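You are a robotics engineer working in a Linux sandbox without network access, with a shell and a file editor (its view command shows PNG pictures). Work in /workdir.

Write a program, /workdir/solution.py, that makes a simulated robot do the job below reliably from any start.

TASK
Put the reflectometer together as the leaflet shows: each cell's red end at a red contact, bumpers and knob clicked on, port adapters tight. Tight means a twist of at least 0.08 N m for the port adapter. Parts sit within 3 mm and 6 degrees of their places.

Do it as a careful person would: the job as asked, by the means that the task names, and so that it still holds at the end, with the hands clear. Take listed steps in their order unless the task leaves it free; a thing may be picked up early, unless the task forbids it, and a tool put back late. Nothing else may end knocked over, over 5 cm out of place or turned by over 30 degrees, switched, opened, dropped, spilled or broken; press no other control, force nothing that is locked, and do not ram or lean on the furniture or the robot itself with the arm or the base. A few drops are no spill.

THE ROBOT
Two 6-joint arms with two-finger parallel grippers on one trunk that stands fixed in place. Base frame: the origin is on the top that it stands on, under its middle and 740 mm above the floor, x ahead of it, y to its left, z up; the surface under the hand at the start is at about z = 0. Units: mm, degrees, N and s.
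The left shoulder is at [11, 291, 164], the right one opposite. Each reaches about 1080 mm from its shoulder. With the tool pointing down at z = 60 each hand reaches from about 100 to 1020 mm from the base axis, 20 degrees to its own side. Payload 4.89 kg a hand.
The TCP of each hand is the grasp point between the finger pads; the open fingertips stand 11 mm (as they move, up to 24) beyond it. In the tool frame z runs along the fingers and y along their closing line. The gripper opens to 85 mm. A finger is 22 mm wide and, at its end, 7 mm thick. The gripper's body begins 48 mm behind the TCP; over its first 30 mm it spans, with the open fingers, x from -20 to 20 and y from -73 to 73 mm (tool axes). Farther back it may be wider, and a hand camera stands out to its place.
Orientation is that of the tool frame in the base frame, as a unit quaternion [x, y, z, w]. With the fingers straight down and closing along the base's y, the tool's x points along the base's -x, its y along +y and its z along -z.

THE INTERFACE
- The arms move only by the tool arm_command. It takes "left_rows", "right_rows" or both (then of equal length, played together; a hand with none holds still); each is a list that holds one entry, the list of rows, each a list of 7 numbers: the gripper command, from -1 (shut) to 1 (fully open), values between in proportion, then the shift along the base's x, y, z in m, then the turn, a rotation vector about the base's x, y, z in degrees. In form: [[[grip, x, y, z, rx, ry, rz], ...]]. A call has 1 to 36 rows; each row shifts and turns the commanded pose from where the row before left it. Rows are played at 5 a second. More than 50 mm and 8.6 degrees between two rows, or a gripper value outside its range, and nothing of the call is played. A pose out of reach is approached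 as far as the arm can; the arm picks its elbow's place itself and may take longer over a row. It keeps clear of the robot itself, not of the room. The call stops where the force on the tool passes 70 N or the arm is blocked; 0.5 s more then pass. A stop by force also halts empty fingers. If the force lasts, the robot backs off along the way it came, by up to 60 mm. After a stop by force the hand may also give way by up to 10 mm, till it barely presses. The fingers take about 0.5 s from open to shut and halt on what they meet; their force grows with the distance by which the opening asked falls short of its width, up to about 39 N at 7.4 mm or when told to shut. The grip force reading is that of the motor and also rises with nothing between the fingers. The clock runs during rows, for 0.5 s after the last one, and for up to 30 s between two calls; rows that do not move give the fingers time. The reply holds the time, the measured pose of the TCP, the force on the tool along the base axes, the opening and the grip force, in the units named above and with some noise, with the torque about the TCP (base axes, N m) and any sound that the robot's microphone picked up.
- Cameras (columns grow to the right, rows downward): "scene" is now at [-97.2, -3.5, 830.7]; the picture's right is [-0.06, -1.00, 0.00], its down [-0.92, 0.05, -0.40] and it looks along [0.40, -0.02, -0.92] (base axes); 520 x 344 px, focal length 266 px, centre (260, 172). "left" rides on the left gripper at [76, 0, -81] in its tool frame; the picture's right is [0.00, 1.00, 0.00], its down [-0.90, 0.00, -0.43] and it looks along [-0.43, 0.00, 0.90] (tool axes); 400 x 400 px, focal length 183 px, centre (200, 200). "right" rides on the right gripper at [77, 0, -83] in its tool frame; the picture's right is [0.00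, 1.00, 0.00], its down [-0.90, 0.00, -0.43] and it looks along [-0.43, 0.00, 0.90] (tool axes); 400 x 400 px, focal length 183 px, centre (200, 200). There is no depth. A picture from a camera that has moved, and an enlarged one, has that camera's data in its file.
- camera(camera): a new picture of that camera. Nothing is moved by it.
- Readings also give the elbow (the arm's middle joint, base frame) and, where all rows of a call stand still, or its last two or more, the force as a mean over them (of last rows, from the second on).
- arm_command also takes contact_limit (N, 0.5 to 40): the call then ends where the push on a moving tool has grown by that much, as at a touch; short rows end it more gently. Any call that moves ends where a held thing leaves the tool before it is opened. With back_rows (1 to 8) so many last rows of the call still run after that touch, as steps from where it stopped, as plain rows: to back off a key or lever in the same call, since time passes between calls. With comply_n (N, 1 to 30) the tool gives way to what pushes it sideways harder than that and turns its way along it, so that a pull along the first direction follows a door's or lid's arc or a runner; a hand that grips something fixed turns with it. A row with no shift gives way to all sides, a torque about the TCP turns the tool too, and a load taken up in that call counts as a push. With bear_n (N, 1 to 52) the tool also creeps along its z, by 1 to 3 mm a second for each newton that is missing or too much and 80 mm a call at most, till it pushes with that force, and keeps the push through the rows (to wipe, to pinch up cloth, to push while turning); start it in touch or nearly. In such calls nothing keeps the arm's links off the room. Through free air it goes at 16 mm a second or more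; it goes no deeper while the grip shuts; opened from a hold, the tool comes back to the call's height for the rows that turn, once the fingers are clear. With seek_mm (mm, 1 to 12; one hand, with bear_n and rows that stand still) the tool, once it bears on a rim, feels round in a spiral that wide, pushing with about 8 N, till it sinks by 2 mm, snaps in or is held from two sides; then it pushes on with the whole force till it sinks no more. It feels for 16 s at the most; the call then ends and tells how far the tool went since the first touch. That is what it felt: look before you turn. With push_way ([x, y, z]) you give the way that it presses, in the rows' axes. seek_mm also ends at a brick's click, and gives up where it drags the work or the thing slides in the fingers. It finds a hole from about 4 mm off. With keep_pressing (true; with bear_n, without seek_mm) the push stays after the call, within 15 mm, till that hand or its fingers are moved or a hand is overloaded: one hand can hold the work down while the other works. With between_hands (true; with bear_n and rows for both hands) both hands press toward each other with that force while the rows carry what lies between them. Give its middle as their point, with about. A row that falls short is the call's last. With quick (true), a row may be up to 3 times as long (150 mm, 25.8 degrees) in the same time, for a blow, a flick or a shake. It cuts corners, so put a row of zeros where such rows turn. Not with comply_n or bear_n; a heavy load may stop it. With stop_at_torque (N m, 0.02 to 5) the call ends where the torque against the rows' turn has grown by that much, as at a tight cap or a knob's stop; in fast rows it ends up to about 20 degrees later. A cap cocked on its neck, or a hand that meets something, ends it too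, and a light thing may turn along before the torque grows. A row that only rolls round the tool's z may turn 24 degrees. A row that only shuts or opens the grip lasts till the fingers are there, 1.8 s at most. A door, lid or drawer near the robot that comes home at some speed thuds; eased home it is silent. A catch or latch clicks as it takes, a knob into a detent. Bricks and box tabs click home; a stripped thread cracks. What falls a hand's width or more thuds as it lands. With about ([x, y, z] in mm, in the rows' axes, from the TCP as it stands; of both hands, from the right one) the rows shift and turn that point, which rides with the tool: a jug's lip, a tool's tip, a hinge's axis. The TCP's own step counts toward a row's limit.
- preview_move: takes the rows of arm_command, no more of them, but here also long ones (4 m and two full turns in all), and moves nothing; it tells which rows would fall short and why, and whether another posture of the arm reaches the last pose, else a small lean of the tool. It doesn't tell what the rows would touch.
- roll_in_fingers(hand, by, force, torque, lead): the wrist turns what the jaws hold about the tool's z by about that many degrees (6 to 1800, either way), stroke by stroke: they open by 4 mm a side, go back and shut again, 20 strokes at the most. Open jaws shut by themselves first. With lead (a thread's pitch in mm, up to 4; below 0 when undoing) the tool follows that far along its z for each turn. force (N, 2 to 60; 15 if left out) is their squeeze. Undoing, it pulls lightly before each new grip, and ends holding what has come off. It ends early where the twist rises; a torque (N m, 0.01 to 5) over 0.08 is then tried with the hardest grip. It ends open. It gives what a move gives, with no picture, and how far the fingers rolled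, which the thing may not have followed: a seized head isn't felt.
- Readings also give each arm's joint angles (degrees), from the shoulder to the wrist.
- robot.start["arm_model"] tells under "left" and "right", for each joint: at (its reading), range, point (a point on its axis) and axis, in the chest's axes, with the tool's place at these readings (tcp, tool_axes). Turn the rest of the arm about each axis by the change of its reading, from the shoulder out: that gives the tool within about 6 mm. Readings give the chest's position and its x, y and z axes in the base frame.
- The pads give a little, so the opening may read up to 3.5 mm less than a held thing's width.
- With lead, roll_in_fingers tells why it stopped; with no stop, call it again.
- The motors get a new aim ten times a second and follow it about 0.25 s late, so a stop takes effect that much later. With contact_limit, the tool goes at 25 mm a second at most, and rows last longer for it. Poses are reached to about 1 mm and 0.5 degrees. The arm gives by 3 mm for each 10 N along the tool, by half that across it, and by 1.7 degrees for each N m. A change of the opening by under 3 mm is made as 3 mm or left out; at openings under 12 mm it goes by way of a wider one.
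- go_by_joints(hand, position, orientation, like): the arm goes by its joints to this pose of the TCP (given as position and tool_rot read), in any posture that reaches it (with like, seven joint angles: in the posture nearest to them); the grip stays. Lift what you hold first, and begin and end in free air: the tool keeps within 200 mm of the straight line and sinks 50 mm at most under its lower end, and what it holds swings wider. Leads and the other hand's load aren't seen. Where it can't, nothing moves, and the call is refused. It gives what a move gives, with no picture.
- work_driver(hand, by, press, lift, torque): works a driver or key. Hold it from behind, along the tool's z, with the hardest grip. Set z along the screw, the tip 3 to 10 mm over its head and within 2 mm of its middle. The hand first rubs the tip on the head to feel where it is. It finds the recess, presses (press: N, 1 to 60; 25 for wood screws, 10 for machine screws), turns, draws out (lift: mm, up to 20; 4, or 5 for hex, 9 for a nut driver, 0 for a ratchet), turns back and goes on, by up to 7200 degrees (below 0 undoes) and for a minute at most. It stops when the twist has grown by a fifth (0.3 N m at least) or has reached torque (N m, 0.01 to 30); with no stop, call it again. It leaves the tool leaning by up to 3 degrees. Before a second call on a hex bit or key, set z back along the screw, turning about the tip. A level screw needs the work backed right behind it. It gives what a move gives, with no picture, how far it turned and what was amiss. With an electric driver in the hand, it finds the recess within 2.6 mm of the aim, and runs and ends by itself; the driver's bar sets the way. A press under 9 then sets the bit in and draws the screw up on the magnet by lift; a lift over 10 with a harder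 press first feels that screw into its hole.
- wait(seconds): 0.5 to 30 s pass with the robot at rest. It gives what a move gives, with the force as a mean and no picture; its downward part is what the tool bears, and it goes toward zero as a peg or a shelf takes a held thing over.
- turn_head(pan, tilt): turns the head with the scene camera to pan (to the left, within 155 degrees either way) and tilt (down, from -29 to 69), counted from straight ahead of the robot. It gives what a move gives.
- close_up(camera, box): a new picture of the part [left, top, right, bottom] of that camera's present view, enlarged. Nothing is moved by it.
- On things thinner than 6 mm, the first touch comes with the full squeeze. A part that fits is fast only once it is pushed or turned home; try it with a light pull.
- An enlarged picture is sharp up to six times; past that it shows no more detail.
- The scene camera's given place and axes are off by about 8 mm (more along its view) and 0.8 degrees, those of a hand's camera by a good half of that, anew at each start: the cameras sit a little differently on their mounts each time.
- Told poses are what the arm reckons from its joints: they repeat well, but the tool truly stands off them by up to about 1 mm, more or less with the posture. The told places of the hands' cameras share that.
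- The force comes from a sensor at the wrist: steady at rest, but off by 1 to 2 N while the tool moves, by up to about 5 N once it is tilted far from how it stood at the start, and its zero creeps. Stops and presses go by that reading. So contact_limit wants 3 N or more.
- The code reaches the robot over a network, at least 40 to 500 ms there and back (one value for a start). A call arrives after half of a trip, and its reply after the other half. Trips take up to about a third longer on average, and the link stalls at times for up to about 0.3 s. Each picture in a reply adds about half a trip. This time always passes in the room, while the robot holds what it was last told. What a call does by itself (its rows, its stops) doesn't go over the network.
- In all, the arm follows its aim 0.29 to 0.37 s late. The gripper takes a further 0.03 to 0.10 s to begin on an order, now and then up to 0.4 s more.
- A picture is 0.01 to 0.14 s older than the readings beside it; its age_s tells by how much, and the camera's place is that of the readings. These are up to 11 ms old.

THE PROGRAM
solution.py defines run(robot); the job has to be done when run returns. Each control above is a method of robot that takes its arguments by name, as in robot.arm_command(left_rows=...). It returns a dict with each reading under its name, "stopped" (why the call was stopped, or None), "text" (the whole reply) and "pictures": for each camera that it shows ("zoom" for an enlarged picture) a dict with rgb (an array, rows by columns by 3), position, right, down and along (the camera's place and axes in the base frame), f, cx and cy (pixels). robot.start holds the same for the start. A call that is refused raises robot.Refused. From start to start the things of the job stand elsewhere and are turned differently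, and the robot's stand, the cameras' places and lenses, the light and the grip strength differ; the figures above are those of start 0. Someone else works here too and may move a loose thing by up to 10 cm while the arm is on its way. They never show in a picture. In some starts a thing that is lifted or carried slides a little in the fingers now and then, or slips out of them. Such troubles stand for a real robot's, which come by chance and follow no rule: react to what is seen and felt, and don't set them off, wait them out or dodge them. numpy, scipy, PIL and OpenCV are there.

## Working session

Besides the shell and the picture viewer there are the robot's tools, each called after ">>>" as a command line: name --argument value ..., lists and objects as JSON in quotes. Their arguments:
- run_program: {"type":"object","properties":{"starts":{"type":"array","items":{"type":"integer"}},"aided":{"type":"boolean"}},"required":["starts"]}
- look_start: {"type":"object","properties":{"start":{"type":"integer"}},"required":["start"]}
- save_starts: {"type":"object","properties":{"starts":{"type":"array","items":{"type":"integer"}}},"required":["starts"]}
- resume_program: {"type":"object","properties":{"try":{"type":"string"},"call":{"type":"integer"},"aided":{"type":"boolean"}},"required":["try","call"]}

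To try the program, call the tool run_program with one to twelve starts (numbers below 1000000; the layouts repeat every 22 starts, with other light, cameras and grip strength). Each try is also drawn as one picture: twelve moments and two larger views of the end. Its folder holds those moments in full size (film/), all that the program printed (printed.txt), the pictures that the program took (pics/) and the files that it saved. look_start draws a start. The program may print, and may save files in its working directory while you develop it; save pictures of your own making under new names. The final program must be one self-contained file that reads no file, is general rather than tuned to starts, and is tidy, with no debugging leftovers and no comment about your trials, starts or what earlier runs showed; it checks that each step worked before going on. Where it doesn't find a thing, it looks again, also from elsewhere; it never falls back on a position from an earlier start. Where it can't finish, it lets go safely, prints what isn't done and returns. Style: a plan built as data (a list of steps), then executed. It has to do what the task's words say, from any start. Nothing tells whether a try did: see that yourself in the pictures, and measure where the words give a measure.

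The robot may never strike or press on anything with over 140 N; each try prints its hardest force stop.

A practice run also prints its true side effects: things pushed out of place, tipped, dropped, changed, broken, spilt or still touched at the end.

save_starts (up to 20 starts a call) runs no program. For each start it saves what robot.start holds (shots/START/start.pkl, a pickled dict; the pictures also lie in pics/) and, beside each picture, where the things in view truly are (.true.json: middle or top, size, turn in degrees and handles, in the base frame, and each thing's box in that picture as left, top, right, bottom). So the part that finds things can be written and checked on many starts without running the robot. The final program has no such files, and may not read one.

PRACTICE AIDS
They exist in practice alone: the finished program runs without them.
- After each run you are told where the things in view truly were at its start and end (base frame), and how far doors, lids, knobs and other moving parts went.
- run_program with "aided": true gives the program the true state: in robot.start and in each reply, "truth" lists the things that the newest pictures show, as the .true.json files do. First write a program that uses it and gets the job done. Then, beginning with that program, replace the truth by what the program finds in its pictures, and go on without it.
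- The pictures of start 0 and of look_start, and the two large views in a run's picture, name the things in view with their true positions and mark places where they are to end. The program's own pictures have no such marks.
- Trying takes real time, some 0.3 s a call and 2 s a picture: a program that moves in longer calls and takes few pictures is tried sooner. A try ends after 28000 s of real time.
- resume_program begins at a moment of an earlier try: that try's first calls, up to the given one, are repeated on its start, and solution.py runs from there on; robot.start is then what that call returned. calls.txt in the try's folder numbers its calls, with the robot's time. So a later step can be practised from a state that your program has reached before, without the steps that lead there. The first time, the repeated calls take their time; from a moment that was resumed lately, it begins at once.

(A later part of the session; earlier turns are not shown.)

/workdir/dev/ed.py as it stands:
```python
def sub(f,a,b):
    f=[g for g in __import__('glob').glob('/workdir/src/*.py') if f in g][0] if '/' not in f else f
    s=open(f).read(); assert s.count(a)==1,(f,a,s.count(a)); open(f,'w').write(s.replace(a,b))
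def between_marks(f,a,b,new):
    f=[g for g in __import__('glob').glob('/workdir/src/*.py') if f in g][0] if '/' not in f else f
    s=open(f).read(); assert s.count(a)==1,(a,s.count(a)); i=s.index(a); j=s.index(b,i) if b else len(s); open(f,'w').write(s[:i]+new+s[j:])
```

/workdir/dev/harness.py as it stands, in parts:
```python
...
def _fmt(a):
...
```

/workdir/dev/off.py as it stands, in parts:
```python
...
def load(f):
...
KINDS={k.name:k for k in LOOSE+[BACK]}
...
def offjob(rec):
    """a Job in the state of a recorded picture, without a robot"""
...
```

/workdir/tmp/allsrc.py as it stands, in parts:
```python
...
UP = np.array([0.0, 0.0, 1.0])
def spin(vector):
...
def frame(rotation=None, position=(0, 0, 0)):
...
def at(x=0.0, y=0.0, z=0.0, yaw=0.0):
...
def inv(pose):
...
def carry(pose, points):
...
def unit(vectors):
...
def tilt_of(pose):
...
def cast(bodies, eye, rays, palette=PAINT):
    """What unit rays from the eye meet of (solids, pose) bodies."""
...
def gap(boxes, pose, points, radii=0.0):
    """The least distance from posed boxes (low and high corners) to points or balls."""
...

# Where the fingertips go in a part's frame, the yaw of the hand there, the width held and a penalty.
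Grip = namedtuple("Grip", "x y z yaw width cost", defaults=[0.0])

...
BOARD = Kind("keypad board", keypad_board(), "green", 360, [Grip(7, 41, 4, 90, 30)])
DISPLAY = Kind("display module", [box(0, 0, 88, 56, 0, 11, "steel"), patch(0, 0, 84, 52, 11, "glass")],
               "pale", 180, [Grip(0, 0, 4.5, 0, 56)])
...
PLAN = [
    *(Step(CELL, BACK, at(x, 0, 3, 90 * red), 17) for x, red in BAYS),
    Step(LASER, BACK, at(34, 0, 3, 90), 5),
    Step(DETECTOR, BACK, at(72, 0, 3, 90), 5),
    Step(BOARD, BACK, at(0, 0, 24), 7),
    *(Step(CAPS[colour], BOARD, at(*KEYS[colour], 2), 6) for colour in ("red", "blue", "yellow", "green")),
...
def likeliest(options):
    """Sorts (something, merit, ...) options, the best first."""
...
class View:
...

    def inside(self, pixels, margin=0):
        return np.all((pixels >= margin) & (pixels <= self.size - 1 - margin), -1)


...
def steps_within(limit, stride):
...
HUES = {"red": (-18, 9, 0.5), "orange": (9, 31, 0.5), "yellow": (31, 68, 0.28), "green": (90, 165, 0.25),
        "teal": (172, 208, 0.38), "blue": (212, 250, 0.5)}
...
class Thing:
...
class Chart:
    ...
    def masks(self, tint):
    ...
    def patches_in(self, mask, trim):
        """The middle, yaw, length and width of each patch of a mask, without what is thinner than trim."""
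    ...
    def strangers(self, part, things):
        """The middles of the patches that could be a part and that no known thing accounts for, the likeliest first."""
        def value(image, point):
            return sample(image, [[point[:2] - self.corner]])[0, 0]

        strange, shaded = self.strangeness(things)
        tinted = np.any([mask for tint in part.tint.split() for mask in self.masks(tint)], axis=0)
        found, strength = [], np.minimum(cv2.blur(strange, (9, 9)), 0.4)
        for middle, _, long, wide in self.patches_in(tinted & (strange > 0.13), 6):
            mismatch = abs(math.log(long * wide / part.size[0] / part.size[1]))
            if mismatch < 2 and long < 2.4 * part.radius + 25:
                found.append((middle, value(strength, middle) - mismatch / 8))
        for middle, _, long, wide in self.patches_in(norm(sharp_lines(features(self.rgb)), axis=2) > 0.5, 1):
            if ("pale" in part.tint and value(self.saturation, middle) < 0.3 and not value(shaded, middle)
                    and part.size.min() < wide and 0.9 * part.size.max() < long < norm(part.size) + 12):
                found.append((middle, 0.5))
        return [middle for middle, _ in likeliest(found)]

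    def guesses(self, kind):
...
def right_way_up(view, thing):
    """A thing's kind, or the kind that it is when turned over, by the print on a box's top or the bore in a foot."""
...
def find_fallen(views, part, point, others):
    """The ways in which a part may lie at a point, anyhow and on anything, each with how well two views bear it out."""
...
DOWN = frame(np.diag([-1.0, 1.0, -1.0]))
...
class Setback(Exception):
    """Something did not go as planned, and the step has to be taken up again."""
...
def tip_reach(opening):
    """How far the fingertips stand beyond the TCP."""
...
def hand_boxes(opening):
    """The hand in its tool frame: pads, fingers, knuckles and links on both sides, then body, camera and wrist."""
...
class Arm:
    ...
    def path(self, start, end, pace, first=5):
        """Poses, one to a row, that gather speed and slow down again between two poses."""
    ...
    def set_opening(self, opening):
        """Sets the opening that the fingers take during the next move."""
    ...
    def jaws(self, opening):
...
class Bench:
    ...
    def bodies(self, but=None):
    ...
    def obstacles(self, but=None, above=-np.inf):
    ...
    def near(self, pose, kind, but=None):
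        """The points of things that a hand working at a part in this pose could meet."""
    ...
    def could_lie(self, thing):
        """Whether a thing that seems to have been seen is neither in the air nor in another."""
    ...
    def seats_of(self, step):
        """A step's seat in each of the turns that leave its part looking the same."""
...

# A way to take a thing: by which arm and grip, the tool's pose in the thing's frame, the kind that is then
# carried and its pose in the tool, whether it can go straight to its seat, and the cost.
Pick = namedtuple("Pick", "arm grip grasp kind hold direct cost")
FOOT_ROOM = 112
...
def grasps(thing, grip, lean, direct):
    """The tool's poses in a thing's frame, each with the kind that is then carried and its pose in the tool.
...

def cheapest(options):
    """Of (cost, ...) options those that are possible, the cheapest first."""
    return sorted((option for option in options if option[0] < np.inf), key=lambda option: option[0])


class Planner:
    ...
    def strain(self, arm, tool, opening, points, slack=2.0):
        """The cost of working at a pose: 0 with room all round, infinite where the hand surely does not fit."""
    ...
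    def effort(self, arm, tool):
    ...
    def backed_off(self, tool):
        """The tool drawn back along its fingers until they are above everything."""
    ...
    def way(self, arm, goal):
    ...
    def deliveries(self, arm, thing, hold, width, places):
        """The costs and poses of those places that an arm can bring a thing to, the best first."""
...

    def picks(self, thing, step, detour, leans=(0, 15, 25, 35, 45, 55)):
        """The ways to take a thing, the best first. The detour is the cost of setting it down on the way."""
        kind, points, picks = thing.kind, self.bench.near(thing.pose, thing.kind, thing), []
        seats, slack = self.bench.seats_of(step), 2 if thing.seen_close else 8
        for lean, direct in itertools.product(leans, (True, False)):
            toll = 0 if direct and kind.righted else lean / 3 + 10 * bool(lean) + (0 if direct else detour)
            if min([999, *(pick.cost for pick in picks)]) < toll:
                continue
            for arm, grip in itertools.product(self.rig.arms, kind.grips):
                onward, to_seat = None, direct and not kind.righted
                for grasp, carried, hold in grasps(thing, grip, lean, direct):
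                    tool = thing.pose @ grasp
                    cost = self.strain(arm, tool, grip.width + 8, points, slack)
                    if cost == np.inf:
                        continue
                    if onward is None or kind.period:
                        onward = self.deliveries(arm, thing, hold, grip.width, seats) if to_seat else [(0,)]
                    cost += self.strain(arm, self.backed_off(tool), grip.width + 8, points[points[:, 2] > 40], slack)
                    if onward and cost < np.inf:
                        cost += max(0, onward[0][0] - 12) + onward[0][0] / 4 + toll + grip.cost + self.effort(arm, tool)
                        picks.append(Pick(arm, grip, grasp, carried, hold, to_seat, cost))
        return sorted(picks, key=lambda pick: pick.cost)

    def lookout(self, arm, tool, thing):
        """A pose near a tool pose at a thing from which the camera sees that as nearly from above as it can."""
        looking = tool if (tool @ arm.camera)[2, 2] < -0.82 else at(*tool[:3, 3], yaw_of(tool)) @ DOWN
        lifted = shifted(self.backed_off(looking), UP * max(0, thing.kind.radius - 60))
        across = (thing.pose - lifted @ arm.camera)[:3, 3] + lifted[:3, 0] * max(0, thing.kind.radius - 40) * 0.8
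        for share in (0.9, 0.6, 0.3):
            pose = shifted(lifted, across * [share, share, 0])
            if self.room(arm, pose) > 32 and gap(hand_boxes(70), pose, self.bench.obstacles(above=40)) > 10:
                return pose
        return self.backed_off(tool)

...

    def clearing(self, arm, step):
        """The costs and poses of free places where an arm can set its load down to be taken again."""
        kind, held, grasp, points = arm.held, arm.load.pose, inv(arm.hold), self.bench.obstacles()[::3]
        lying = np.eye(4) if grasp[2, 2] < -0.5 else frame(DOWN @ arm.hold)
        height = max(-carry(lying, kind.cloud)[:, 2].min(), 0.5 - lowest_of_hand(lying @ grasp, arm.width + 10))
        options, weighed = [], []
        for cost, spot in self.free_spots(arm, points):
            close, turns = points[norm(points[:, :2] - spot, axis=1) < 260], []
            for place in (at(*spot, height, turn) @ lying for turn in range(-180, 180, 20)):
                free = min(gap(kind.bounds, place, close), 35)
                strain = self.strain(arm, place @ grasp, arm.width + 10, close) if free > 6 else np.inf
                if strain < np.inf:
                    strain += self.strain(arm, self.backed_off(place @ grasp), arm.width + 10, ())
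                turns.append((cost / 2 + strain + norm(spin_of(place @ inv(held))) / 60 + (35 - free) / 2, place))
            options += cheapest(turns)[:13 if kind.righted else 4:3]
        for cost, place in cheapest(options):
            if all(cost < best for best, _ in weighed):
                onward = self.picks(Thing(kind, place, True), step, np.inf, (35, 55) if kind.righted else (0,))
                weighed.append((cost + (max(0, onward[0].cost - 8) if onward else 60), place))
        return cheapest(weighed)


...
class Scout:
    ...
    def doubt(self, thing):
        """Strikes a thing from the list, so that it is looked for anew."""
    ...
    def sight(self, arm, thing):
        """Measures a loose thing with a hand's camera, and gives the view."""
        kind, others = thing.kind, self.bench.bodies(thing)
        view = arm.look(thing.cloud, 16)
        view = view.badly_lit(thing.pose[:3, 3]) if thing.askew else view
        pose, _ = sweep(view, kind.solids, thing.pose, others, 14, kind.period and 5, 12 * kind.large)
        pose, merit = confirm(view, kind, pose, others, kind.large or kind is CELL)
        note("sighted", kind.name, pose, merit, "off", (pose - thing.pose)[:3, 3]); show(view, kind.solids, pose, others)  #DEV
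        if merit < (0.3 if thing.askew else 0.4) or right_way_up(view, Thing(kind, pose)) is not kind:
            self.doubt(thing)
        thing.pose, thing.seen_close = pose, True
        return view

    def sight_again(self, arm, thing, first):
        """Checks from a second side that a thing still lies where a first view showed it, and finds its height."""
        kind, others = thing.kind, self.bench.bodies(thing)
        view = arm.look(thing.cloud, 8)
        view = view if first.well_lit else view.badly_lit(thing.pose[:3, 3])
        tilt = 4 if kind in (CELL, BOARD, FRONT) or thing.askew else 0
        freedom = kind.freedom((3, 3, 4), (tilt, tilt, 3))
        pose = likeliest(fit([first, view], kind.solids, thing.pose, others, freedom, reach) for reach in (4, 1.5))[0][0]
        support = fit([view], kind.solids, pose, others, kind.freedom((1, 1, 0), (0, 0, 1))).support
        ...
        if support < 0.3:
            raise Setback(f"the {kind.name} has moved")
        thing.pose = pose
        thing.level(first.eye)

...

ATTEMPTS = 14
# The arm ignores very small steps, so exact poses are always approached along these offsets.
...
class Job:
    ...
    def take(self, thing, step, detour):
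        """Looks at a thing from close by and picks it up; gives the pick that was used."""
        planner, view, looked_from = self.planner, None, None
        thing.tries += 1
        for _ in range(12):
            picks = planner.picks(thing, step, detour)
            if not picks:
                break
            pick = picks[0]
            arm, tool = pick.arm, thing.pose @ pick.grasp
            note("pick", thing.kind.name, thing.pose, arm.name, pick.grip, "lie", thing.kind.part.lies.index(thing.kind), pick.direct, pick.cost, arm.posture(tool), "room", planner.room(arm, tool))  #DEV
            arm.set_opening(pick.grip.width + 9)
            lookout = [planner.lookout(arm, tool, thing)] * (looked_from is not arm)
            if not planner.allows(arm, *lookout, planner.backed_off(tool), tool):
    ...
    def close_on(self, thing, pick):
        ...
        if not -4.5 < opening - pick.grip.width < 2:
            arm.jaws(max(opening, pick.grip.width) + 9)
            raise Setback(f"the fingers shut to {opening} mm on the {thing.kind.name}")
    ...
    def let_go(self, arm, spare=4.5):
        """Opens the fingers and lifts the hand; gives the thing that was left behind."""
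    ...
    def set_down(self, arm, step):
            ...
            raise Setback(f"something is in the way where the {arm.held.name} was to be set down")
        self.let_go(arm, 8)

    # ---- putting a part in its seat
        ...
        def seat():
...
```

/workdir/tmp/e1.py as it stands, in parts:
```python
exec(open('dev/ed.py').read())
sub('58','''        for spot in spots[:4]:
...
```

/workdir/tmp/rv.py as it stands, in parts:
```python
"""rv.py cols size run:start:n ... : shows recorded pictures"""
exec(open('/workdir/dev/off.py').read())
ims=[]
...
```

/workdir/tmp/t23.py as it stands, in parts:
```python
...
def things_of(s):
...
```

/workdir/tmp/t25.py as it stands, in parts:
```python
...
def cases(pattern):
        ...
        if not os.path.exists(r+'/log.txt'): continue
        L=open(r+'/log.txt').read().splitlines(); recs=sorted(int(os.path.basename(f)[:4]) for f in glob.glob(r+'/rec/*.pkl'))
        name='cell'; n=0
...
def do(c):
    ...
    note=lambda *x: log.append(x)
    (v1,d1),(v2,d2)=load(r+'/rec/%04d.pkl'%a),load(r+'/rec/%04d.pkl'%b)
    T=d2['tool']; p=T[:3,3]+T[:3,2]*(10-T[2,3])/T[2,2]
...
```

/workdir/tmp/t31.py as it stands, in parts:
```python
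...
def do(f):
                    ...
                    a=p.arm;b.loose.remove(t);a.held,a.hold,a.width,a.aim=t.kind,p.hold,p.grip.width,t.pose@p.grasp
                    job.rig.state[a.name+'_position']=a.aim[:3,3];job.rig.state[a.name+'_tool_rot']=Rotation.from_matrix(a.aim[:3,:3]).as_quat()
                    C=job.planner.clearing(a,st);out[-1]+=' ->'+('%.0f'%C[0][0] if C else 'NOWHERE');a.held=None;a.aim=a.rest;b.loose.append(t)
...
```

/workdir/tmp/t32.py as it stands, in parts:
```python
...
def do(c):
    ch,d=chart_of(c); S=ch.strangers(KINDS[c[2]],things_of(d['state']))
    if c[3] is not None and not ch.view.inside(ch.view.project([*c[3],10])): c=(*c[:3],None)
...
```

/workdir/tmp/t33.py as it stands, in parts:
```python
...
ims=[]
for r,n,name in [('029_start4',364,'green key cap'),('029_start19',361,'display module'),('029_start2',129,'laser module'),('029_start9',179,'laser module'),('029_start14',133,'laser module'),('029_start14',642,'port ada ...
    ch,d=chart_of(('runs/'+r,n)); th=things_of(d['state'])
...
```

View /workdir/tmp/m.png

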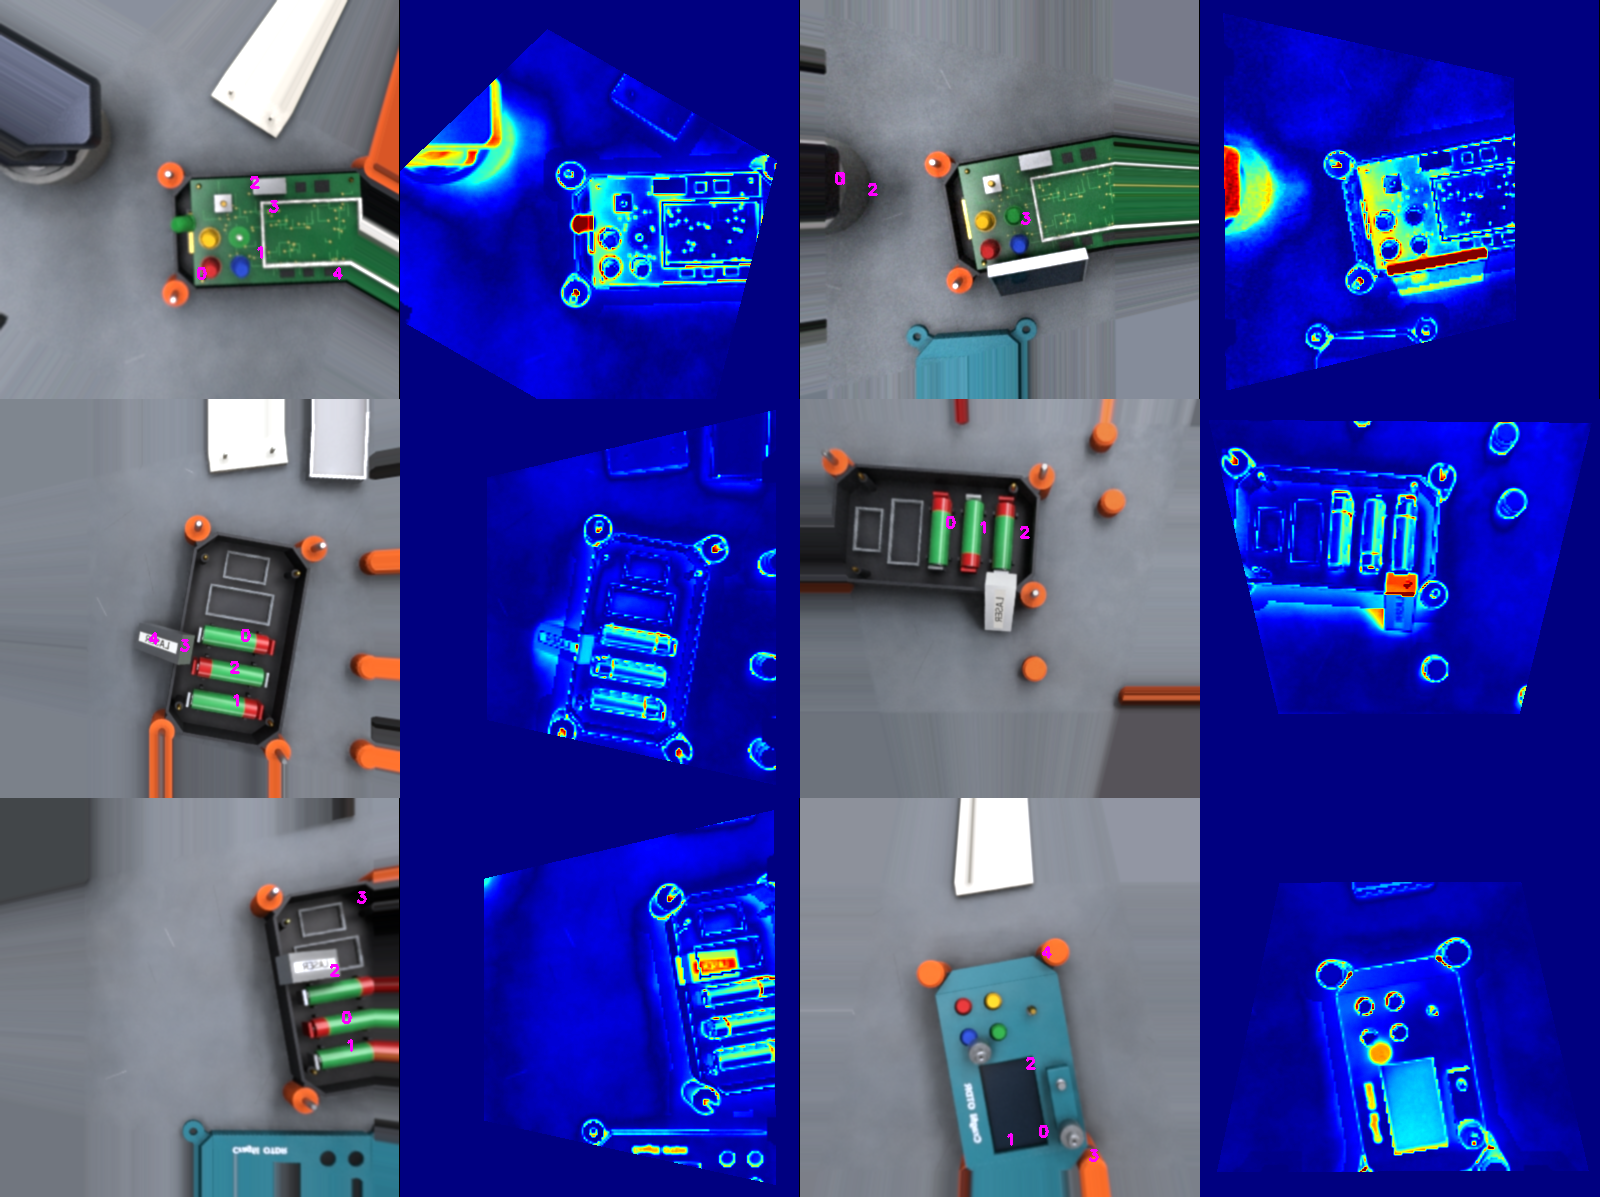

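```bash
cd /workdir && python3 tmp/t32.py 025,026,027,028,029 | tr '|' '\n' > tmp/t32_old.txt; cat > tmp/e2.py <<'EOF'
exec(open('dev/ed.py').read())
sub('40','''        tinted = np.any([mask for tint in part.tint.split() for mask in self.masks(tint)], axis=0)
        found, strength = [], np.minimum(cv2.blur(strange, (9, 9)), 0.4)
        for middle, _, long, wide in self.patches_in(tinted & (strange > 0.13), 6):
            mismatch = abs(math.log(long * wide / part.size[0] / part.size[1]))
            if mismatch < 2 and long < 2.4 * part.radius + 25:
                found.append((middle, value(strength, middle) - mismatch / 8))
''','''        tinted = np.any([self.masks(tint)[0] if tint in HUES else self.saturation < 0.42
                         for tint in part.tint.split()], axis=0)
        found, strength = [], np.minimum(cv2.blur(strange, (9, 9)), 0.6)
        for level in (0.13, 0.25, 0.4):
            for middle, _, long, wide in self.patches_in(tinted & (strange > level), 6):
                mismatch = abs(math.log(long * wide / part.size[0] / part.size[1]))
                if mismatch < 2 and long < 2.4 * part.radius + 25:
                    found.append((middle, value(strength, middle) - mismatch / 8))
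''')
EOF
python3 tmp/e2.py
python3 - <<'EOF'
s=open('/workdir/tmp/t32.py').read()
s=s.replace("S=ch.strangers(KINDS[c[2]],things_of(d['state']))","S=ch.strangers(KINDS[c[2]],things_of(d['state'])); S=[s for i,s in enumerate(S) if all(norm((s-o)[:2])>14 for o in S[:i]) and min(norm(s[:2]-f) for f in ((0,0),(60,420),(60,-420)))>72 and abs(s[1]-d['state']['leaflet'][1,3])<545]")
open('/workdir/tmp/t32.py','w').write(s)
EOF
python3 tmp/t32.py 025,026,027,028,029 | tr '|' '\n' > tmp/t32_new.txt; paste tmp/t32_old.txt tmp/t32_new.txt | awk -F'\t' '{a=$1;b=$2; sub(/n=[0-9]+/,"",a); sub(/n=[0-9]+/,"",b); if(a!=b) print $1 " => " substr($2, index($2,"n="))}'; python3 tmp/t33.py
```

```text
 025s39:545 port ada n=3 [[600, 156], [392, 272]]  => n=4 [[600, 156], [522, 184]] 
 025s39:604 port ada n=4 rank 3  => n=2 rank 1 
 025s39:638 port ada n=11 [[324, 52], [322, -16]]  => n=6 [[298, 34], [298, 1]] 
 026s42:62 port ada n=16 [[397, 400], [440, 352]]  => n=10 [[385, 349], [398, 400]] 
 028s42:351 jog knob n=3 [[374, -336], [483, -415]]  => n=4 [[374, -336], [401, -169]] 
 028s42:375 jog knob n=3 [[374, -336], [468, -570]]  => n=3 [[374, -336], [498, -436]] 
 029s14:133 laser mo n=4 MISSED  => n=2 rank 0 
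 029s14:642 port ada n=9 MISSED  => n=3 rank 0 
 029s14:679 port ada n=4 [[418, 348], [472, 372]]  => n=2 [[310, 236], [529, 304]] 
 029s15:604 display  n=2 [[330, -67], [174, 3]]  => n=3 [[187, 5], [310, -23]] 
 029s15:629 display  n=3 [[190, -12], [225, 54]]  => n=2 [[224, 6], [325, -68]] 
 029s15:650 display  n=2 [[63, -440], [124, -388]]  => n=0 [] 
 029s15:662 display  n=3 [[37, -26], [205, -47]]  => n=0 [] 
 029s15:674 display  n=3 [[215, -34], [-38, 24]]  => n=3 [[230, -23], [217, -8]] 
 029s15:702 display  n=3 [[190, -10], [216, 53]]  => n=2 [[216, 6], [324, -68]] 
 029s15:723 display  n=2 [[191, -305], [93, -425]]  => n=1 [[191, -305]] 
 029s15:737 display  n=3 [[335, -36], [178, 1]]  => n=3 [[330, -36], [326, -53]] 
 029s15:755 display  n=4 [[168, 12], [272, 58]]  => n=5 [[164, 212], [308, 14]] 
 029s15:776 display  n=2 [[170, 298], [84, 470]]  => n=2 [[116, 300], [260, 245]] 
 029s15:787 display  n=1 [[313, 37]]  => n=1 [[300, 30]] 
 029s15:795 display  n=1 [[312, -21]]  => n=3 [[332, -37], [313, -34]] 
 029s19:361 display  n=4 [[19, -2], [21, -2]]  => n=3 [[221, 76], [223, 38]] 
 029s19:368 display  n=5 [[230, 73], [140, -20]]  => n=3 [[235, 82], [162, 205]] 
 029s19:402 display  n=3 [[227, 75], [165, -9]]  => n=3 [[213, 50], [210, 23]] 
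 029s19:422 display  n=2 [[244, -344], [106, -668]]  => n=0 [] 
 029s19:430 display  n=1 [[100, -352]]  => n=2 [[102, -324], [106, -308]] 
 029s19:437 display  n=3 [[46, 2], [11, 15]]  => n=3 [[217, 78], [168, 8]] 
 029s19:456 display  n=1 [[157, 186]]  => n=1 [[262, 154]] 
 029s19:463 display  n=1 [[219, 304]]  => n=1 [[462, 441]] 
 029s19:466 display  n=2 [[307, 2], [270, 78]]  => n=3 [[277, 21], [292, 6]] 
 029s19:482 display  n=0 []  => n=1 [[470, -181]] 
 029s4:364 green ke n=7 [[138, 144], [198, 123]]  => n=8 [[126, 90], [138, 144]] 
 029s4:398 green ke n=3 [[285, 138], [254, 140]]  => n=6 [[151, 48], [285, 138]] 
 029s4:418 green ke n=1 [[54, -474]]  => n=0 [] 
 029s4:421 green ke n=10 [[123, 104], [300, 64]]  => n=14 [[124, 104], [298, 152]] 
 029s4:444 green ke n=11 [[300, 128], [214, 73]]  => n=14 [[125, 78], [155, 40]] 
 029s4:476 green ke n=1 [[216, 132]]  => n=1 [[228, 131]] 
 029s7:388 front sh n=1 rank 0  => n=3 rank 1 
 029s9:179 laser mo n=3 MISSED  => n=4 rank 0 
 029s9:215 laser mo n=8 [[511, 169], [510, 258]]  => n=8 [[535, 167], [266, 210]] 
 029s9:247 laser mo n=8 [[512, 169], [510, 257]]  => n=8 [[534, 168], [271, 210]] 
 029s9:281 laser mo n=8 rank 4  => n=7 rank 0 
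```

View /workdir/tmp/m.png

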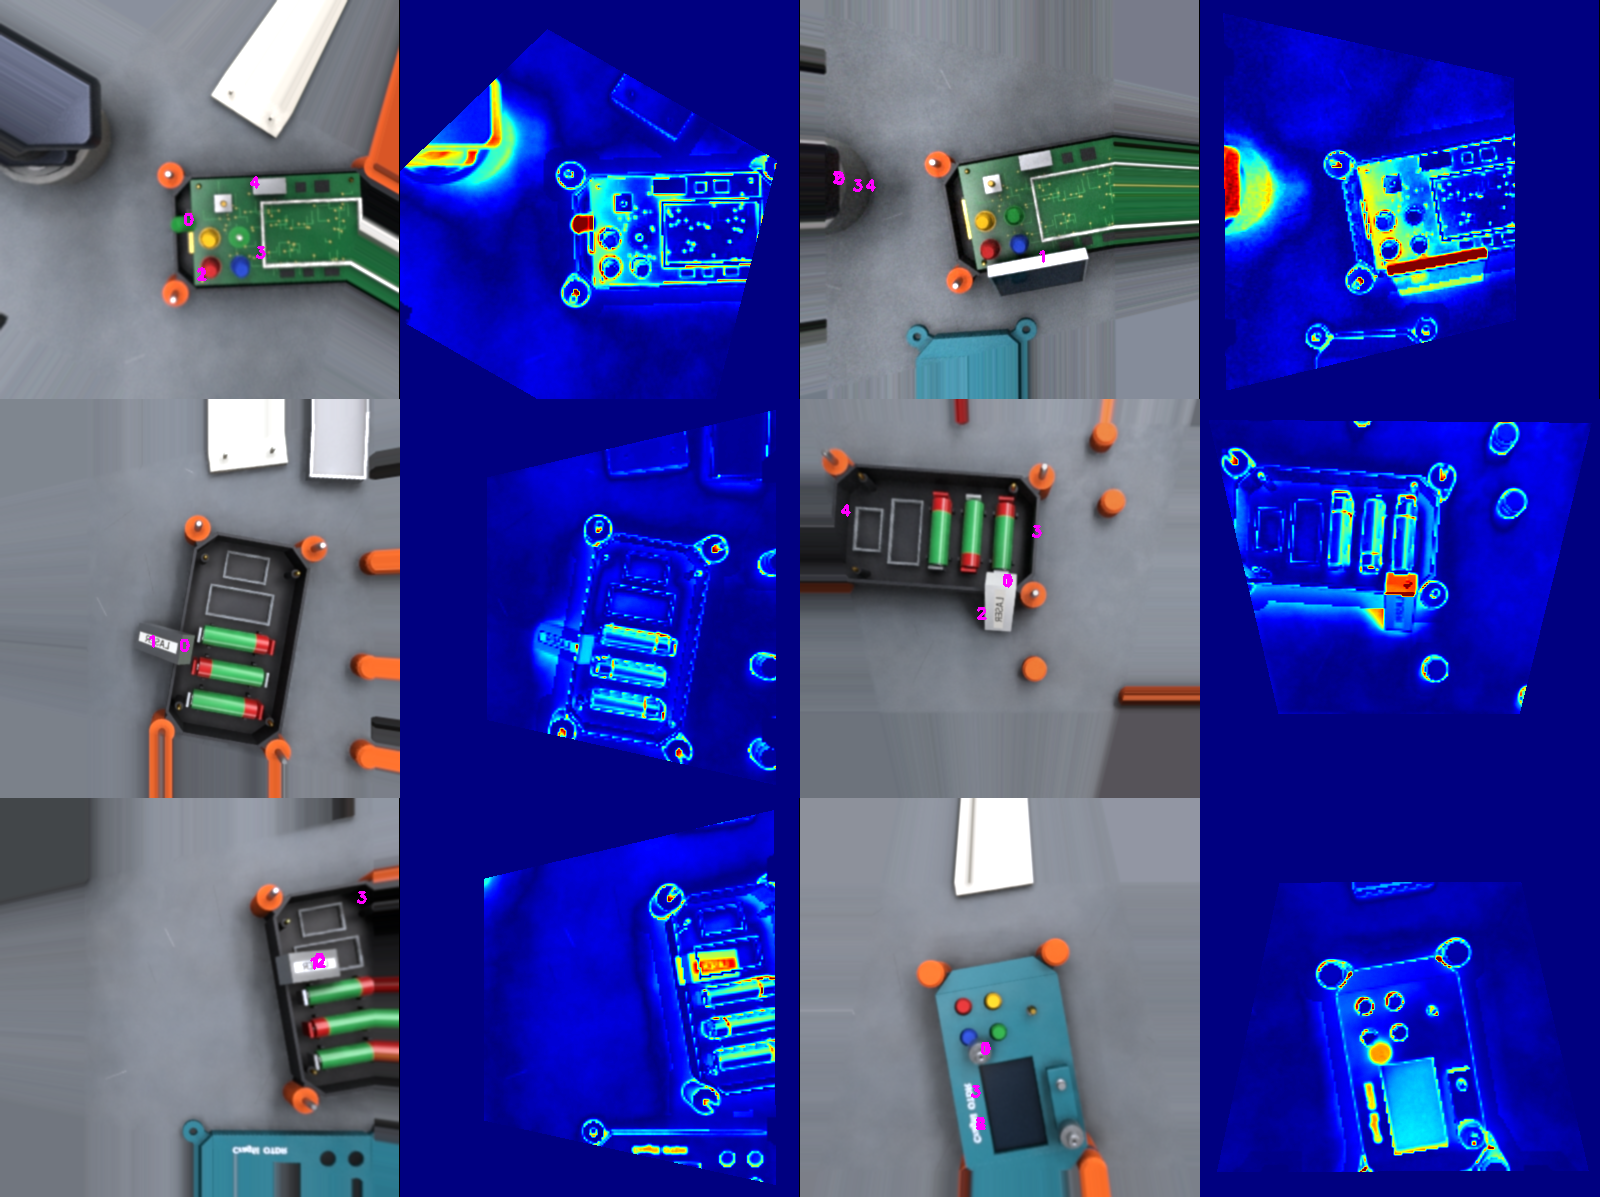

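```bash
cd /workdir && cat > tmp/e3.py <<'EOF'
exec(open('dev/ed.py').read())
sub('40','''        return [middle for middle, _ in likeliest(found)]
''','''        return [self.view.resting_on([thing.body for thing in things], middle) for middle, _ in likeliest(found)]
''')
sub('30','''    def inside(self, pixels, margin=0):
''','''    def resting_on(self, bodies, point):
        """A point drawn toward the eye until it lies a little in front of the bodies."""
        ray = unit(point - self.eye)
        return self.eye + ray * min(cast(bodies, self.eye, ray[None]).depth[0] - 8, norm(point - self.eye))

    def inside(self, pixels, margin=0):
''')
EOF
python3 tmp/e3.py; for s in 2 9 20; do echo "== $s"; ./dl 029_start$s | tail -1 | cut -c1-2200; done
```

```text
== 2
DROPPED laser module <4.1 -47.1 0.0 y90.0 t0.0> | spots 5 |  none, best fallen? 3 <241.43 98.98 0.00 y99.85 t0.00> 0.51 1.00 0.56 flat | examined 2 <271.4 -10.9 2.9 y10.3 t4.2> m0.90 @0137 | sighted <269.2 -13.9 2.9 y10.3 t4.2> 0.80 @0142 | pick  right grip(0,0,y-90,w60) lie 2 False 11.43 | again <268.5 -14.4 2.3 y9.9 t2.1> 0.38 @0145 | SETBACK the fingers met something on their way down to the laser module | sighted <267.0 -13.5 0.0 y11.0 t0.0> 0.98 @0153 | pick  left grip(0,0,y-90,w60) lie 2 False 36.15 | again <266.4 -11.8 0.5 y10.9 t6.1> 0.36 @0156 | SETBACK the fingers met something on their way down to the laser module | sighted <265.1 -12.0 0.5 y10.5 t6.1> 0.96 @0161 | pick  left grip(0,0,y-90,w60) lie 2 False 64.09 | again <265.1 -12.5 0.0 y10.6 t4.2> 0.27 @0164 | SETBACK the laser module has moved | sighted <267.7 -10.9 0.5 y11.3 t6.1> 0.71 @0171 | pick  right grip(0,0,y-90,w60) lie 2 False 33.90 | again <267.9 -11.2 -0.6 y11.0 t5.5> 0.54 @0174 | SETBACK the fingers met something on their way down to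 the laser module | sighted <269.5 -11.2 -0.6 y9.8 t5.5> 0.84 @0179 | pick  left grip(0,0,y-90,w60) lie 2 False 41.06 | sighted <265.0 -12.3 -0.6 y10.6 t5.5> 0.94 @0185 | pick  left grip(0,0,y0,w26.2) lie 2 False 100.40 | again <265.4 -13.2 -2.1 y10.8 t3.2> 0.89 @0188 | SETBACK the fingers met something on their way down to the laser module | sighted <266.8 -12.7 0.0 y10.8 t0.0> 0.96 @0193 | pick  left grip(0,0,y-90,w60) lie 2 False 36.87 | again <267.5 -14.1 -2.3 y10.8 t4.8> 0.41 @0197 | SETBACK the fingers shut to 66.0 mm on the laser module | sighted <266.7 -15.3 -2.3 y9.9 t4.8> 0.69 @0208 | pick  right grip(0,0,y-90,w60) lie 2 False 37.76 | again <266.3 -14.5 -0.8 y9.8 t0.6> 0.56 @0211 | SETBACK the fingers shut to 65.6 mm on the laser module | sighted <266.5 -15.4 0.0 y9.7 t0.0> 0.77 @0218 | pick  right grip(0,0,y-90,w60) lie 2 False 63.48 | again <266.8 -15.4 -2.1 y9.6 t0.5> 0.56 @0221 | SETBACK the fingers shut to 65.6 mm on the laser module
== 9
DROPPED laser module <-65.5 -47.3 0.0 y-90.0 t0.0> | spots 4 |  none, best fallen? 3 <232.38 -90.78 64.62 y3.91 t1.76> 0.61 0.59 0.60 |  none, best fallen? 0 <275.92 -94.94 0.02 y94.11 t0.03> 0.35 0.84 0.41 flat |  none, best fallen? 0 <325.59 -85.70 0.00 y94.14 t0.00> 0.42 0.62 0.47 flat |  none, best fallen? 1 <339.48 24.01 -0.00 y-100.12 t0.00> 0.11 1.00 0.27 flat | sighted <411.0 177.0 0.0 y153.4 t0.0> 0.25 @0212 | SETBACK the laser module does not lie as it seemed to | spots 9 |  none, best fallen? 0 <530.61 177.89 0.01 y56.43 t0.02> 0.44 0.57 0.11 flat |  none, best fallen? 3 <507.98 255.12 -0.01 y58.18 t0.01> 0.33 1.00 0.39 flat |  none, best fallen? 0 <326.81 35.61 -0.00 y43.64 t0.00> 0.11 1.00 0.27 flat | sighted <410.9 177.0 0.0 y153.3 t0.0> 0.25 @0244 | SETBACK the laser module does not lie as it seemed to | spots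 8 |  none, best fallen? 0 <528.52 174.86 -0.00 y56.08 t0.01> 0.21 0.61 0.14 flat |  none, best fallen? 3 <506.48 255.63 -0.00 y-122.28 t0.02> 0.36 1.00 0.40 flat |  none, best fallen? 0 <423.70 257.26 -0.01 y58.67 t0.02> 0.42 0.43 0.44 flat |  none, best fallen? 2 <465.40 76.18 17.50 y-18.73 t39.91> 0.22 0.65 0.34 | spots 7 | examined 0 <307.7 -24.7 1.8 y95.4 t4.1> m0.65 @0284 | sighted <305.2 -24.7 1.8 y92.2 t4.1> 0.55 @0289 | pick  right grip(0,0,y90,w60) lie 0 True 40.26 | again <305.1 -25.0 1.3 y92.2 t4.3> 0.27 @0292 | SETBACK the laser module has moved | sighted <307.1 -25.8 1.8 y95.2 t4.1> 0.50 @0295 | SETBACK no hand can get at the laser module | SETBACK the laser module does not lie as it seemed to | spots 8 | examined 2 <215.2 -95.2 12.5 y95.0 t8.8> m0.67 @0301 | sighted <212.0 -94.7 12.4 y95.2 t8.8> 0.66 @0306 | pick  right grip(0,0,y-90,w60) lie 2 False 7.19 | again <211.7 -94.8 9.9 y95.1 t7.7> 0.16 @0309 | SETBACK the laser module has moved | sighted <210.1 -93.7 12.5 y94.1 t8.8> 0.60 @0315 | pick  left grip(0,0,y-90,w60) lie 2 False 6.76 | again <209.8 -94.0 9.6 y94.1 t7.4> 0.14 @0318 | SETBACK the laser module has moved | sighted <209.7 -94.4 12.4 y94.1 t8.8> 0.91 @0321 | pick  left grip(0,0,y-90,w60) lie 2 False 32.26 | again <209.7 -94.6 10.2 y93.4 t7.6> 0.14 @0324 | SETBACK the laser module has moved
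== 20
DROPPED cell <-19.2 6.6 0.0 y90.0 t0.0> | spots 2 | examined cell 0 <214.3 29.8 10.1 y89.2 t14.1> m0.95 @0105 | sighted cell <214.3 30.5 11.9 y89.1 t15.3> 0.88 @0110 | pick cell right grip(7,0,y0,w18.4) lie 0 True 54.92 | again cell <214.4 30.1 9.7 y89.1 t13.7> 0.86 @0113 | SETBACK the fingers met something on their way down to the cell | SETBACK no hand can get at the cell | SETBACK the cell does not lie as it seemed to | spots 2 | examined cell 0 <214.3 30.0 9.9 y89.1 t13.8> m0.92 @0121 | sighted cell <214.3 30.1 11.3 y89.1 t14.8> 0.88 @0126 | pick cell right grip(7,0,y0,w18.4) lie 0 True 58.73 | again cell <214.2 29.7 9.5 y89.2 t13.3> 0.77 @0129 | SETBACK the fingers met something on their way down to the cell | sighted cell <214.6 29.5 10.8 y89.0 t14.4> 0.94 @0134 | pick cell right grip(7,0,y0,w18.4) lie 0 True 62.14 | again cell <214.3 29.8 9.9 y89.0 t13.9> 0.83 @0137 | SETBACK the fingers met something on their way down to the cell | sighted cell <214.3 28.8 11.2 y89.1 t14.9> 0.88 @0145 | pick cell left grip(7,0,y0,w18.4) lie 0 True 56.97 | again cell <214.4 28.6 9.8 y89.1 t13.9> 0.92 @0148 | SETBACK the fingers met something on their way down to the cell | sighted cell <214.6 28.8 11.0 y89.1 t14.7> 0.87 @0154 | pick cell left grip(7,0,y0,w18.4) lie 0 True 62.17 | again cell <214.4 28.7 9.9 y89.2 t13.8> 0.85 @0158 | SETBACK the fingers met something on their way down to the cell
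```

```bash
cd /workdir && cat > tmp/e4.py <<'EOF'
exec(open('dev/ed.py').read())
sub('20','''# Where the fingertips go in a part's frame, the yaw of the hand there, the width held and a penalty.
Grip = namedtuple("Grip", "x y z yaw width cost", defaults=[0.0])''','''# Where the fingertips go in a part's frame, the yaw of the hand there, the width held, a penalty,
# and how much wider the fingers stand on their way there.
Grip = namedtuple("Grip", "x y z yaw width cost spare", defaults=[0.0, 9.0])''')
sub('55','''def cheapest(options):''','''def makeshift_grasps(thing):
    """Grips, each with the tool's pose in the thing's frame, that take a thing wherever it may stand out."""
    cloud, down = thing.kind.cloud, -thing.pose[2, :3]
    for closing, lean in itertools.product([*np.eye(3), *-np.eye(3)], steps_within(40, 20)):
        across, side = cloud @ closing, unit(np.cross(closing, down))
        width, middle = np.ptp(across), (across.max() + across.min()) / 2
        if width < 66 and abs(closing @ down) < 0.8:
            axes = frame(np.column_stack([side, closing, np.cross(side, closing)]) @ spin([0, lean, 0]))
            x, _, z = carry(inv(axes), cloud[abs(across - middle) > width / 2 - 0.5]).T
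            for shift, depth in itertools.product(steps_within(np.ptp(x) / 2, 7), (5, 10)):
                along = (x.max() + x.min()) / 2 + shift
                tips = axes @ at(along, middle, z[abs(x - along) < 9].min(initial=z.max()) + depth)
                cost = abs(shift) / 7 + abs(lean) / 10 + (10 - depth) / 2
                yield Grip(*tips[:3, 3], 0, width, cost, 6), tips @ at(z=-tip_reach(width))


def cheapest(options):''')
between_marks('55','''    def picks(self''','''    def lookout(self''','''    def access(self, arm, thing, grip, grasp, points):
        """The cost of getting an open hand to a grasp of a thing."""
        tool, opening, slack = thing.pose @ grasp, grip.width + grip.spare - 1, 2 if thing.seen_close else 8
        cost = self.strain(arm, tool, opening, points, slack)
        if cost < np.inf:
            cost += self.strain(arm, self.backed_off(tool), opening, points[points[:, 2] > 40], slack)
        return cost + self.effort(arm, tool)

    def picks(self, thing, step, detour, leans=(0, 15, 25, 35, 45, 55)):
        """The ways to take a thing by its grips, the best first. The detour is the cost of setting it down on the way."""
        kind, picks = thing.kind, []
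        seats, points = self.bench.seats_of(step), self.bench.near(thing.pose, kind, thing)
        for lean, direct in itertools.product(leans, (True, False)):
            toll = 0 if direct and kind.righted else lean / 3 + 10 * bool(lean) + (0 if direct else detour)
            if min([999, *(pick.cost for pick in picks)]) < toll:
                continue
            for arm, grip in itertools.product(self.rig.arms, kind.grips):
                onward, to_seat = None, direct and not kind.righted
                for grasp, carried, hold in grasps(thing, grip, lean, direct):
                    cost = self.access(arm, thing, grip, grasp, points) + toll + grip.cost
                    if cost < np.inf and (onward is None or kind.period):
                        onward = self.deliveries(arm, thing, hold, grip.width, seats) if to_seat else [(0,)]
                    if cost < np.inf and onward:
                        cost += max(0, onward[0][0] - 12) + onward[0][0] / 4
                        picks.append(Pick(cost, arm, grip, grasp, carried, hold, to_seat))
        return cheapest(picks)

    def best_pick(self, thing, step, detour):
        """The best way to take a thing, if there is any; one that lies awkwardly may be taken anyhow."""
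        picks, toll = self.picks(thing, step, detour)[:1], 28 - 10 * thing.tries
        awkward = not picks or picks[0].cost > toll and (thing.tries > 2 or tilt_of(thing.pose) > 4 or thing.pose[2, 3] > 9)
        if awkward and not thing.kind.large:
            points = self.bench.near(thing.pose, thing.kind, thing)
            picks += [Pick(self.access(arm, thing, grip, grasp, points) + toll + grip.cost, arm, grip, grasp,
                           thing.kind, inv(grasp), False)
                      for grip, grasp in makeshift_grasps(thing) for arm in self.rig.arms]
        return next(iter(cheapest(picks)), None)

''')
sub('55','''# A way to take a thing: by which arm and grip, the tool's pose in the thing's frame, the kind that is then
# carried and its pose in the tool, whether it can go straight to its seat, and the cost.
Pick = namedtuple("Pick", "arm grip grasp kind hold direct cost")''','''# A way to take a thing: at what cost, by which arm and grip, the tool's pose in the thing's frame, the kind
# that is then carried and its pose in the tool, and whether it can go straight to its seat.
Pick = namedtuple("Pick", "cost arm grip grasp kind hold direct")''')
sub('55','''        lying = np.eye(4) if grasp[2, 2] < -0.5 else frame(DOWN @ arm.hold)
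''','''        lean = 180 - tilt_of(grasp)
        lying = frame(spin(unit(np.cross(UP, grasp[:3, 2])) * (lean - 48) * (lean > 60)))
''')
sub('60','''            picks = planner.picks(thing, step, detour)
            if not picks:
                break
            pick = picks[0]
''','''            pick = planner.best_pick(thing, step, detour)
            if pick is None:
                break
''')
sub('60','''arm.set_opening(pick.grip.width + 9)
            lookout''','''arm.set_opening(pick.grip.width + pick.grip.spare)
            lookout''')
sub('60','''            arm.jaws(max(opening, pick.grip.width) + 9)''','''            arm.jaws(max(opening, pick.grip.width) + pick.grip.spare)''')
sub('60','''        self.let_go(arm, 8)
''','''        thing = self.let_go(arm, 8)
        if tilt_of(place) > 4 or place[2, 3] > 4:
            self.scout.doubt(thing)
''')
sub('60','''        thing.tries += 1
        for _ in range(12):''','''        thing.tries += 1
        for _ in range(12 if thing.tries < 6 else 0):''')
sub('60','ATTEMPTS = 14','ATTEMPTS = 20')
sub('58','''            raise Setback(f"the {kind.name} has moved")
''','''            self.doubt(thing)
''')
EOF
python3 tmp/e4.py; cat > tmp/t34.py <<'EOF'
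exec(open('dev/off.py').read())
import time
def note(*a): pass
for r,a,name in [('029_start20',105,'cell'),('029_start9',284,'laser module'),('029_start19',405,'display module'),('029_start15',338,'blue key cap'),('029_start4',146,'cell')]:
    recs=sorted(int(os.path.basename(f)[:4]) for f in glob.glob('runs/'+r+'/rec/*.pkl')); a=min(x for x in recs if x>=a); b=min(x for x in recs if x>a)
    (v1,d1),(v2,d2)=load('runs/'+r+'/rec/%04d.pkl'%a),load('runs/'+r+'/rec/%04d.pkl'%b)
    job,_=offjob('runs/'+r+'/rec/%04d.pkl'%b)
    T=d2['tool']; p=T[:3,3]+T[:3,2]*(10-T[2,3])/T[2,2]
    f='tmp/c_%s_%d.pkl'%(r,a)
    if not os.path.exists(f):
        th,m=[(x,m) for x,m in find_fallen([v1,v2],KINDS[name],p,job.bench.bodies()) if job.bench.could_lie(x)][0]
        pickle.dump((KINDS[name].lies.index(right_way_up(v1,th)),th.pose,m),open(f,'wb'))
    i,pose,m=pickle.load(open(f,'rb')); th=Thing(KINDS[name].lies[i],pose,True)
    job.bench.loose.append(th); step=PLAN[len(job.bench.fitted)-1]
    print(r,a,name,i,_fmt(pose),'%.2f'%m)
    for th.tries in (1,3):
        t=time.time(); k=job.planner.best_pick(th,step,24)
        if k is None: print('  none'); continue
        tool=th.pose@k.grasp
        print('  %.1fs'%(time.time()-t),'%.1f'%k.cost,k.arm.name,np.array(k.grip),k.direct,'lean %.0f in part %.0f'%(180-tilt_of(tool),180-tilt_of(k.grasp)),'clear %.1f'%gap(hand_boxes(k.grip.width+k.grip.spare),tool,job.bench.obstacles(th)))
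    if k:
        job.bench.loose.remove(th); arm=k.arm; arm.held,arm.hold,arm.width=k.kind,k.hold,k.grip.width; arm.aim=tool
        job.rig.state[arm.name+'_position']=tool[:3,3]; job.rig.state[arm.name+'_tool_rot']=Rotation.from_matrix(tool[:3,:3]).as_quat()
        c=job.planner.clearing(arm,step); print('   clearing',len(c),c and ('%.1f'%c[0][0],_fmt(c[0][1]),_fmt(c[0][1]@k.grasp)))
EOF
python3 tmp/t34.py
```

```text
029_start20 105 cell 0 <214.30 29.90 10.15 y89.33 t14.16> 0.94
  5.7s 32.6 right [25.02  0.    8.84  0.   18.37  7.5   6.  ] False lean 20 in part 34 clear 2.5
  5.8s 12.6 right [25.02  0.    8.84  0.   18.37  7.5   6.  ] False lean 20 in part 34 clear 2.5
   clearing 1 ('4.2', '<130.00 -140.00 0.00 y80.00 t0.00>', '<136.68 -102.14 28.63 y80.00 t145.84>')
029_start9 284 laser module 0 <307.61 -26.44 23.51 y93.92 t46.58> 0.81
  0.2s 12.1 right [ 0.  0.  7.  0. 26.  0.  9.] True lean 47 in part 0 clear 1.1
  7.7s -1.2 right [ 0.    0.02  6.88  0.   60.2   0.    6.  ] False lean 47 in part 0 clear 9.5
   clearing 1 ('2.2', '<250.00 40.00 0.00 y100.00 t0.00>', '<250.14 40.02 25.53 y10.00 t179.51>')
029_start19 405 display module 0 <222.87 80.56 22.11 y-10.20 t53.53> 0.83
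  11.3s 24.1 left [ 14.07 -23.02   5.53   0.    11.05   4.5    6.  ] False lean 36 in part 90 clear 7.0
  10.4s 4.1 left [ 14.07 -23.02   5.53   0.    11.05   4.5    6.  ] False lean 36 in part 90 clear 7.0
   clearing 32 ('64.2', '<170.00 -120.00 18.82 y-60.06 t42.00>', '<150.00 -147.83 54.42 y-59.82 t132.00>')
029_start15 338 blue key cap 0 <153.57 24.06 24.07 y2.22 t41.08> 0.86
  3.1s 63.2 right [ 0.  0.  6.  0. 14.  0.  9.] False lean 24 in part 55 clear 0.8
  3.1s 44.3 left [ 5.5  -4.41  9.5   0.   19.    5.    6.  ] False lean 60 in part 90 clear 0.2
   clearing 3 ('5.8', '<330.00 220.00 9.89 y-11.67 t42.00>', '<323.03 209.25 32.33 y113.94 t132.00>')
029_start4 146 cell 0 <182.16 36.21 22.33 y-95.22 t47.53> 0.92
  0.2s 11.9 left [ 0.   0.   4.5  0.  18.4  0.   9. ] True lean 48 in part 0 clear 3.9
  3.8s -1.4 right [-22.16   0.54   9.17   0.    18.35   0.     6.  ] False lean 42 in part 90 clear 13.4
   clearing 3 ('7.8', '<390.00 -300.00 20.87 y-100.37 t42.00>', '<395.56 -272.45 58.52 y168.57 t132.00>')
```

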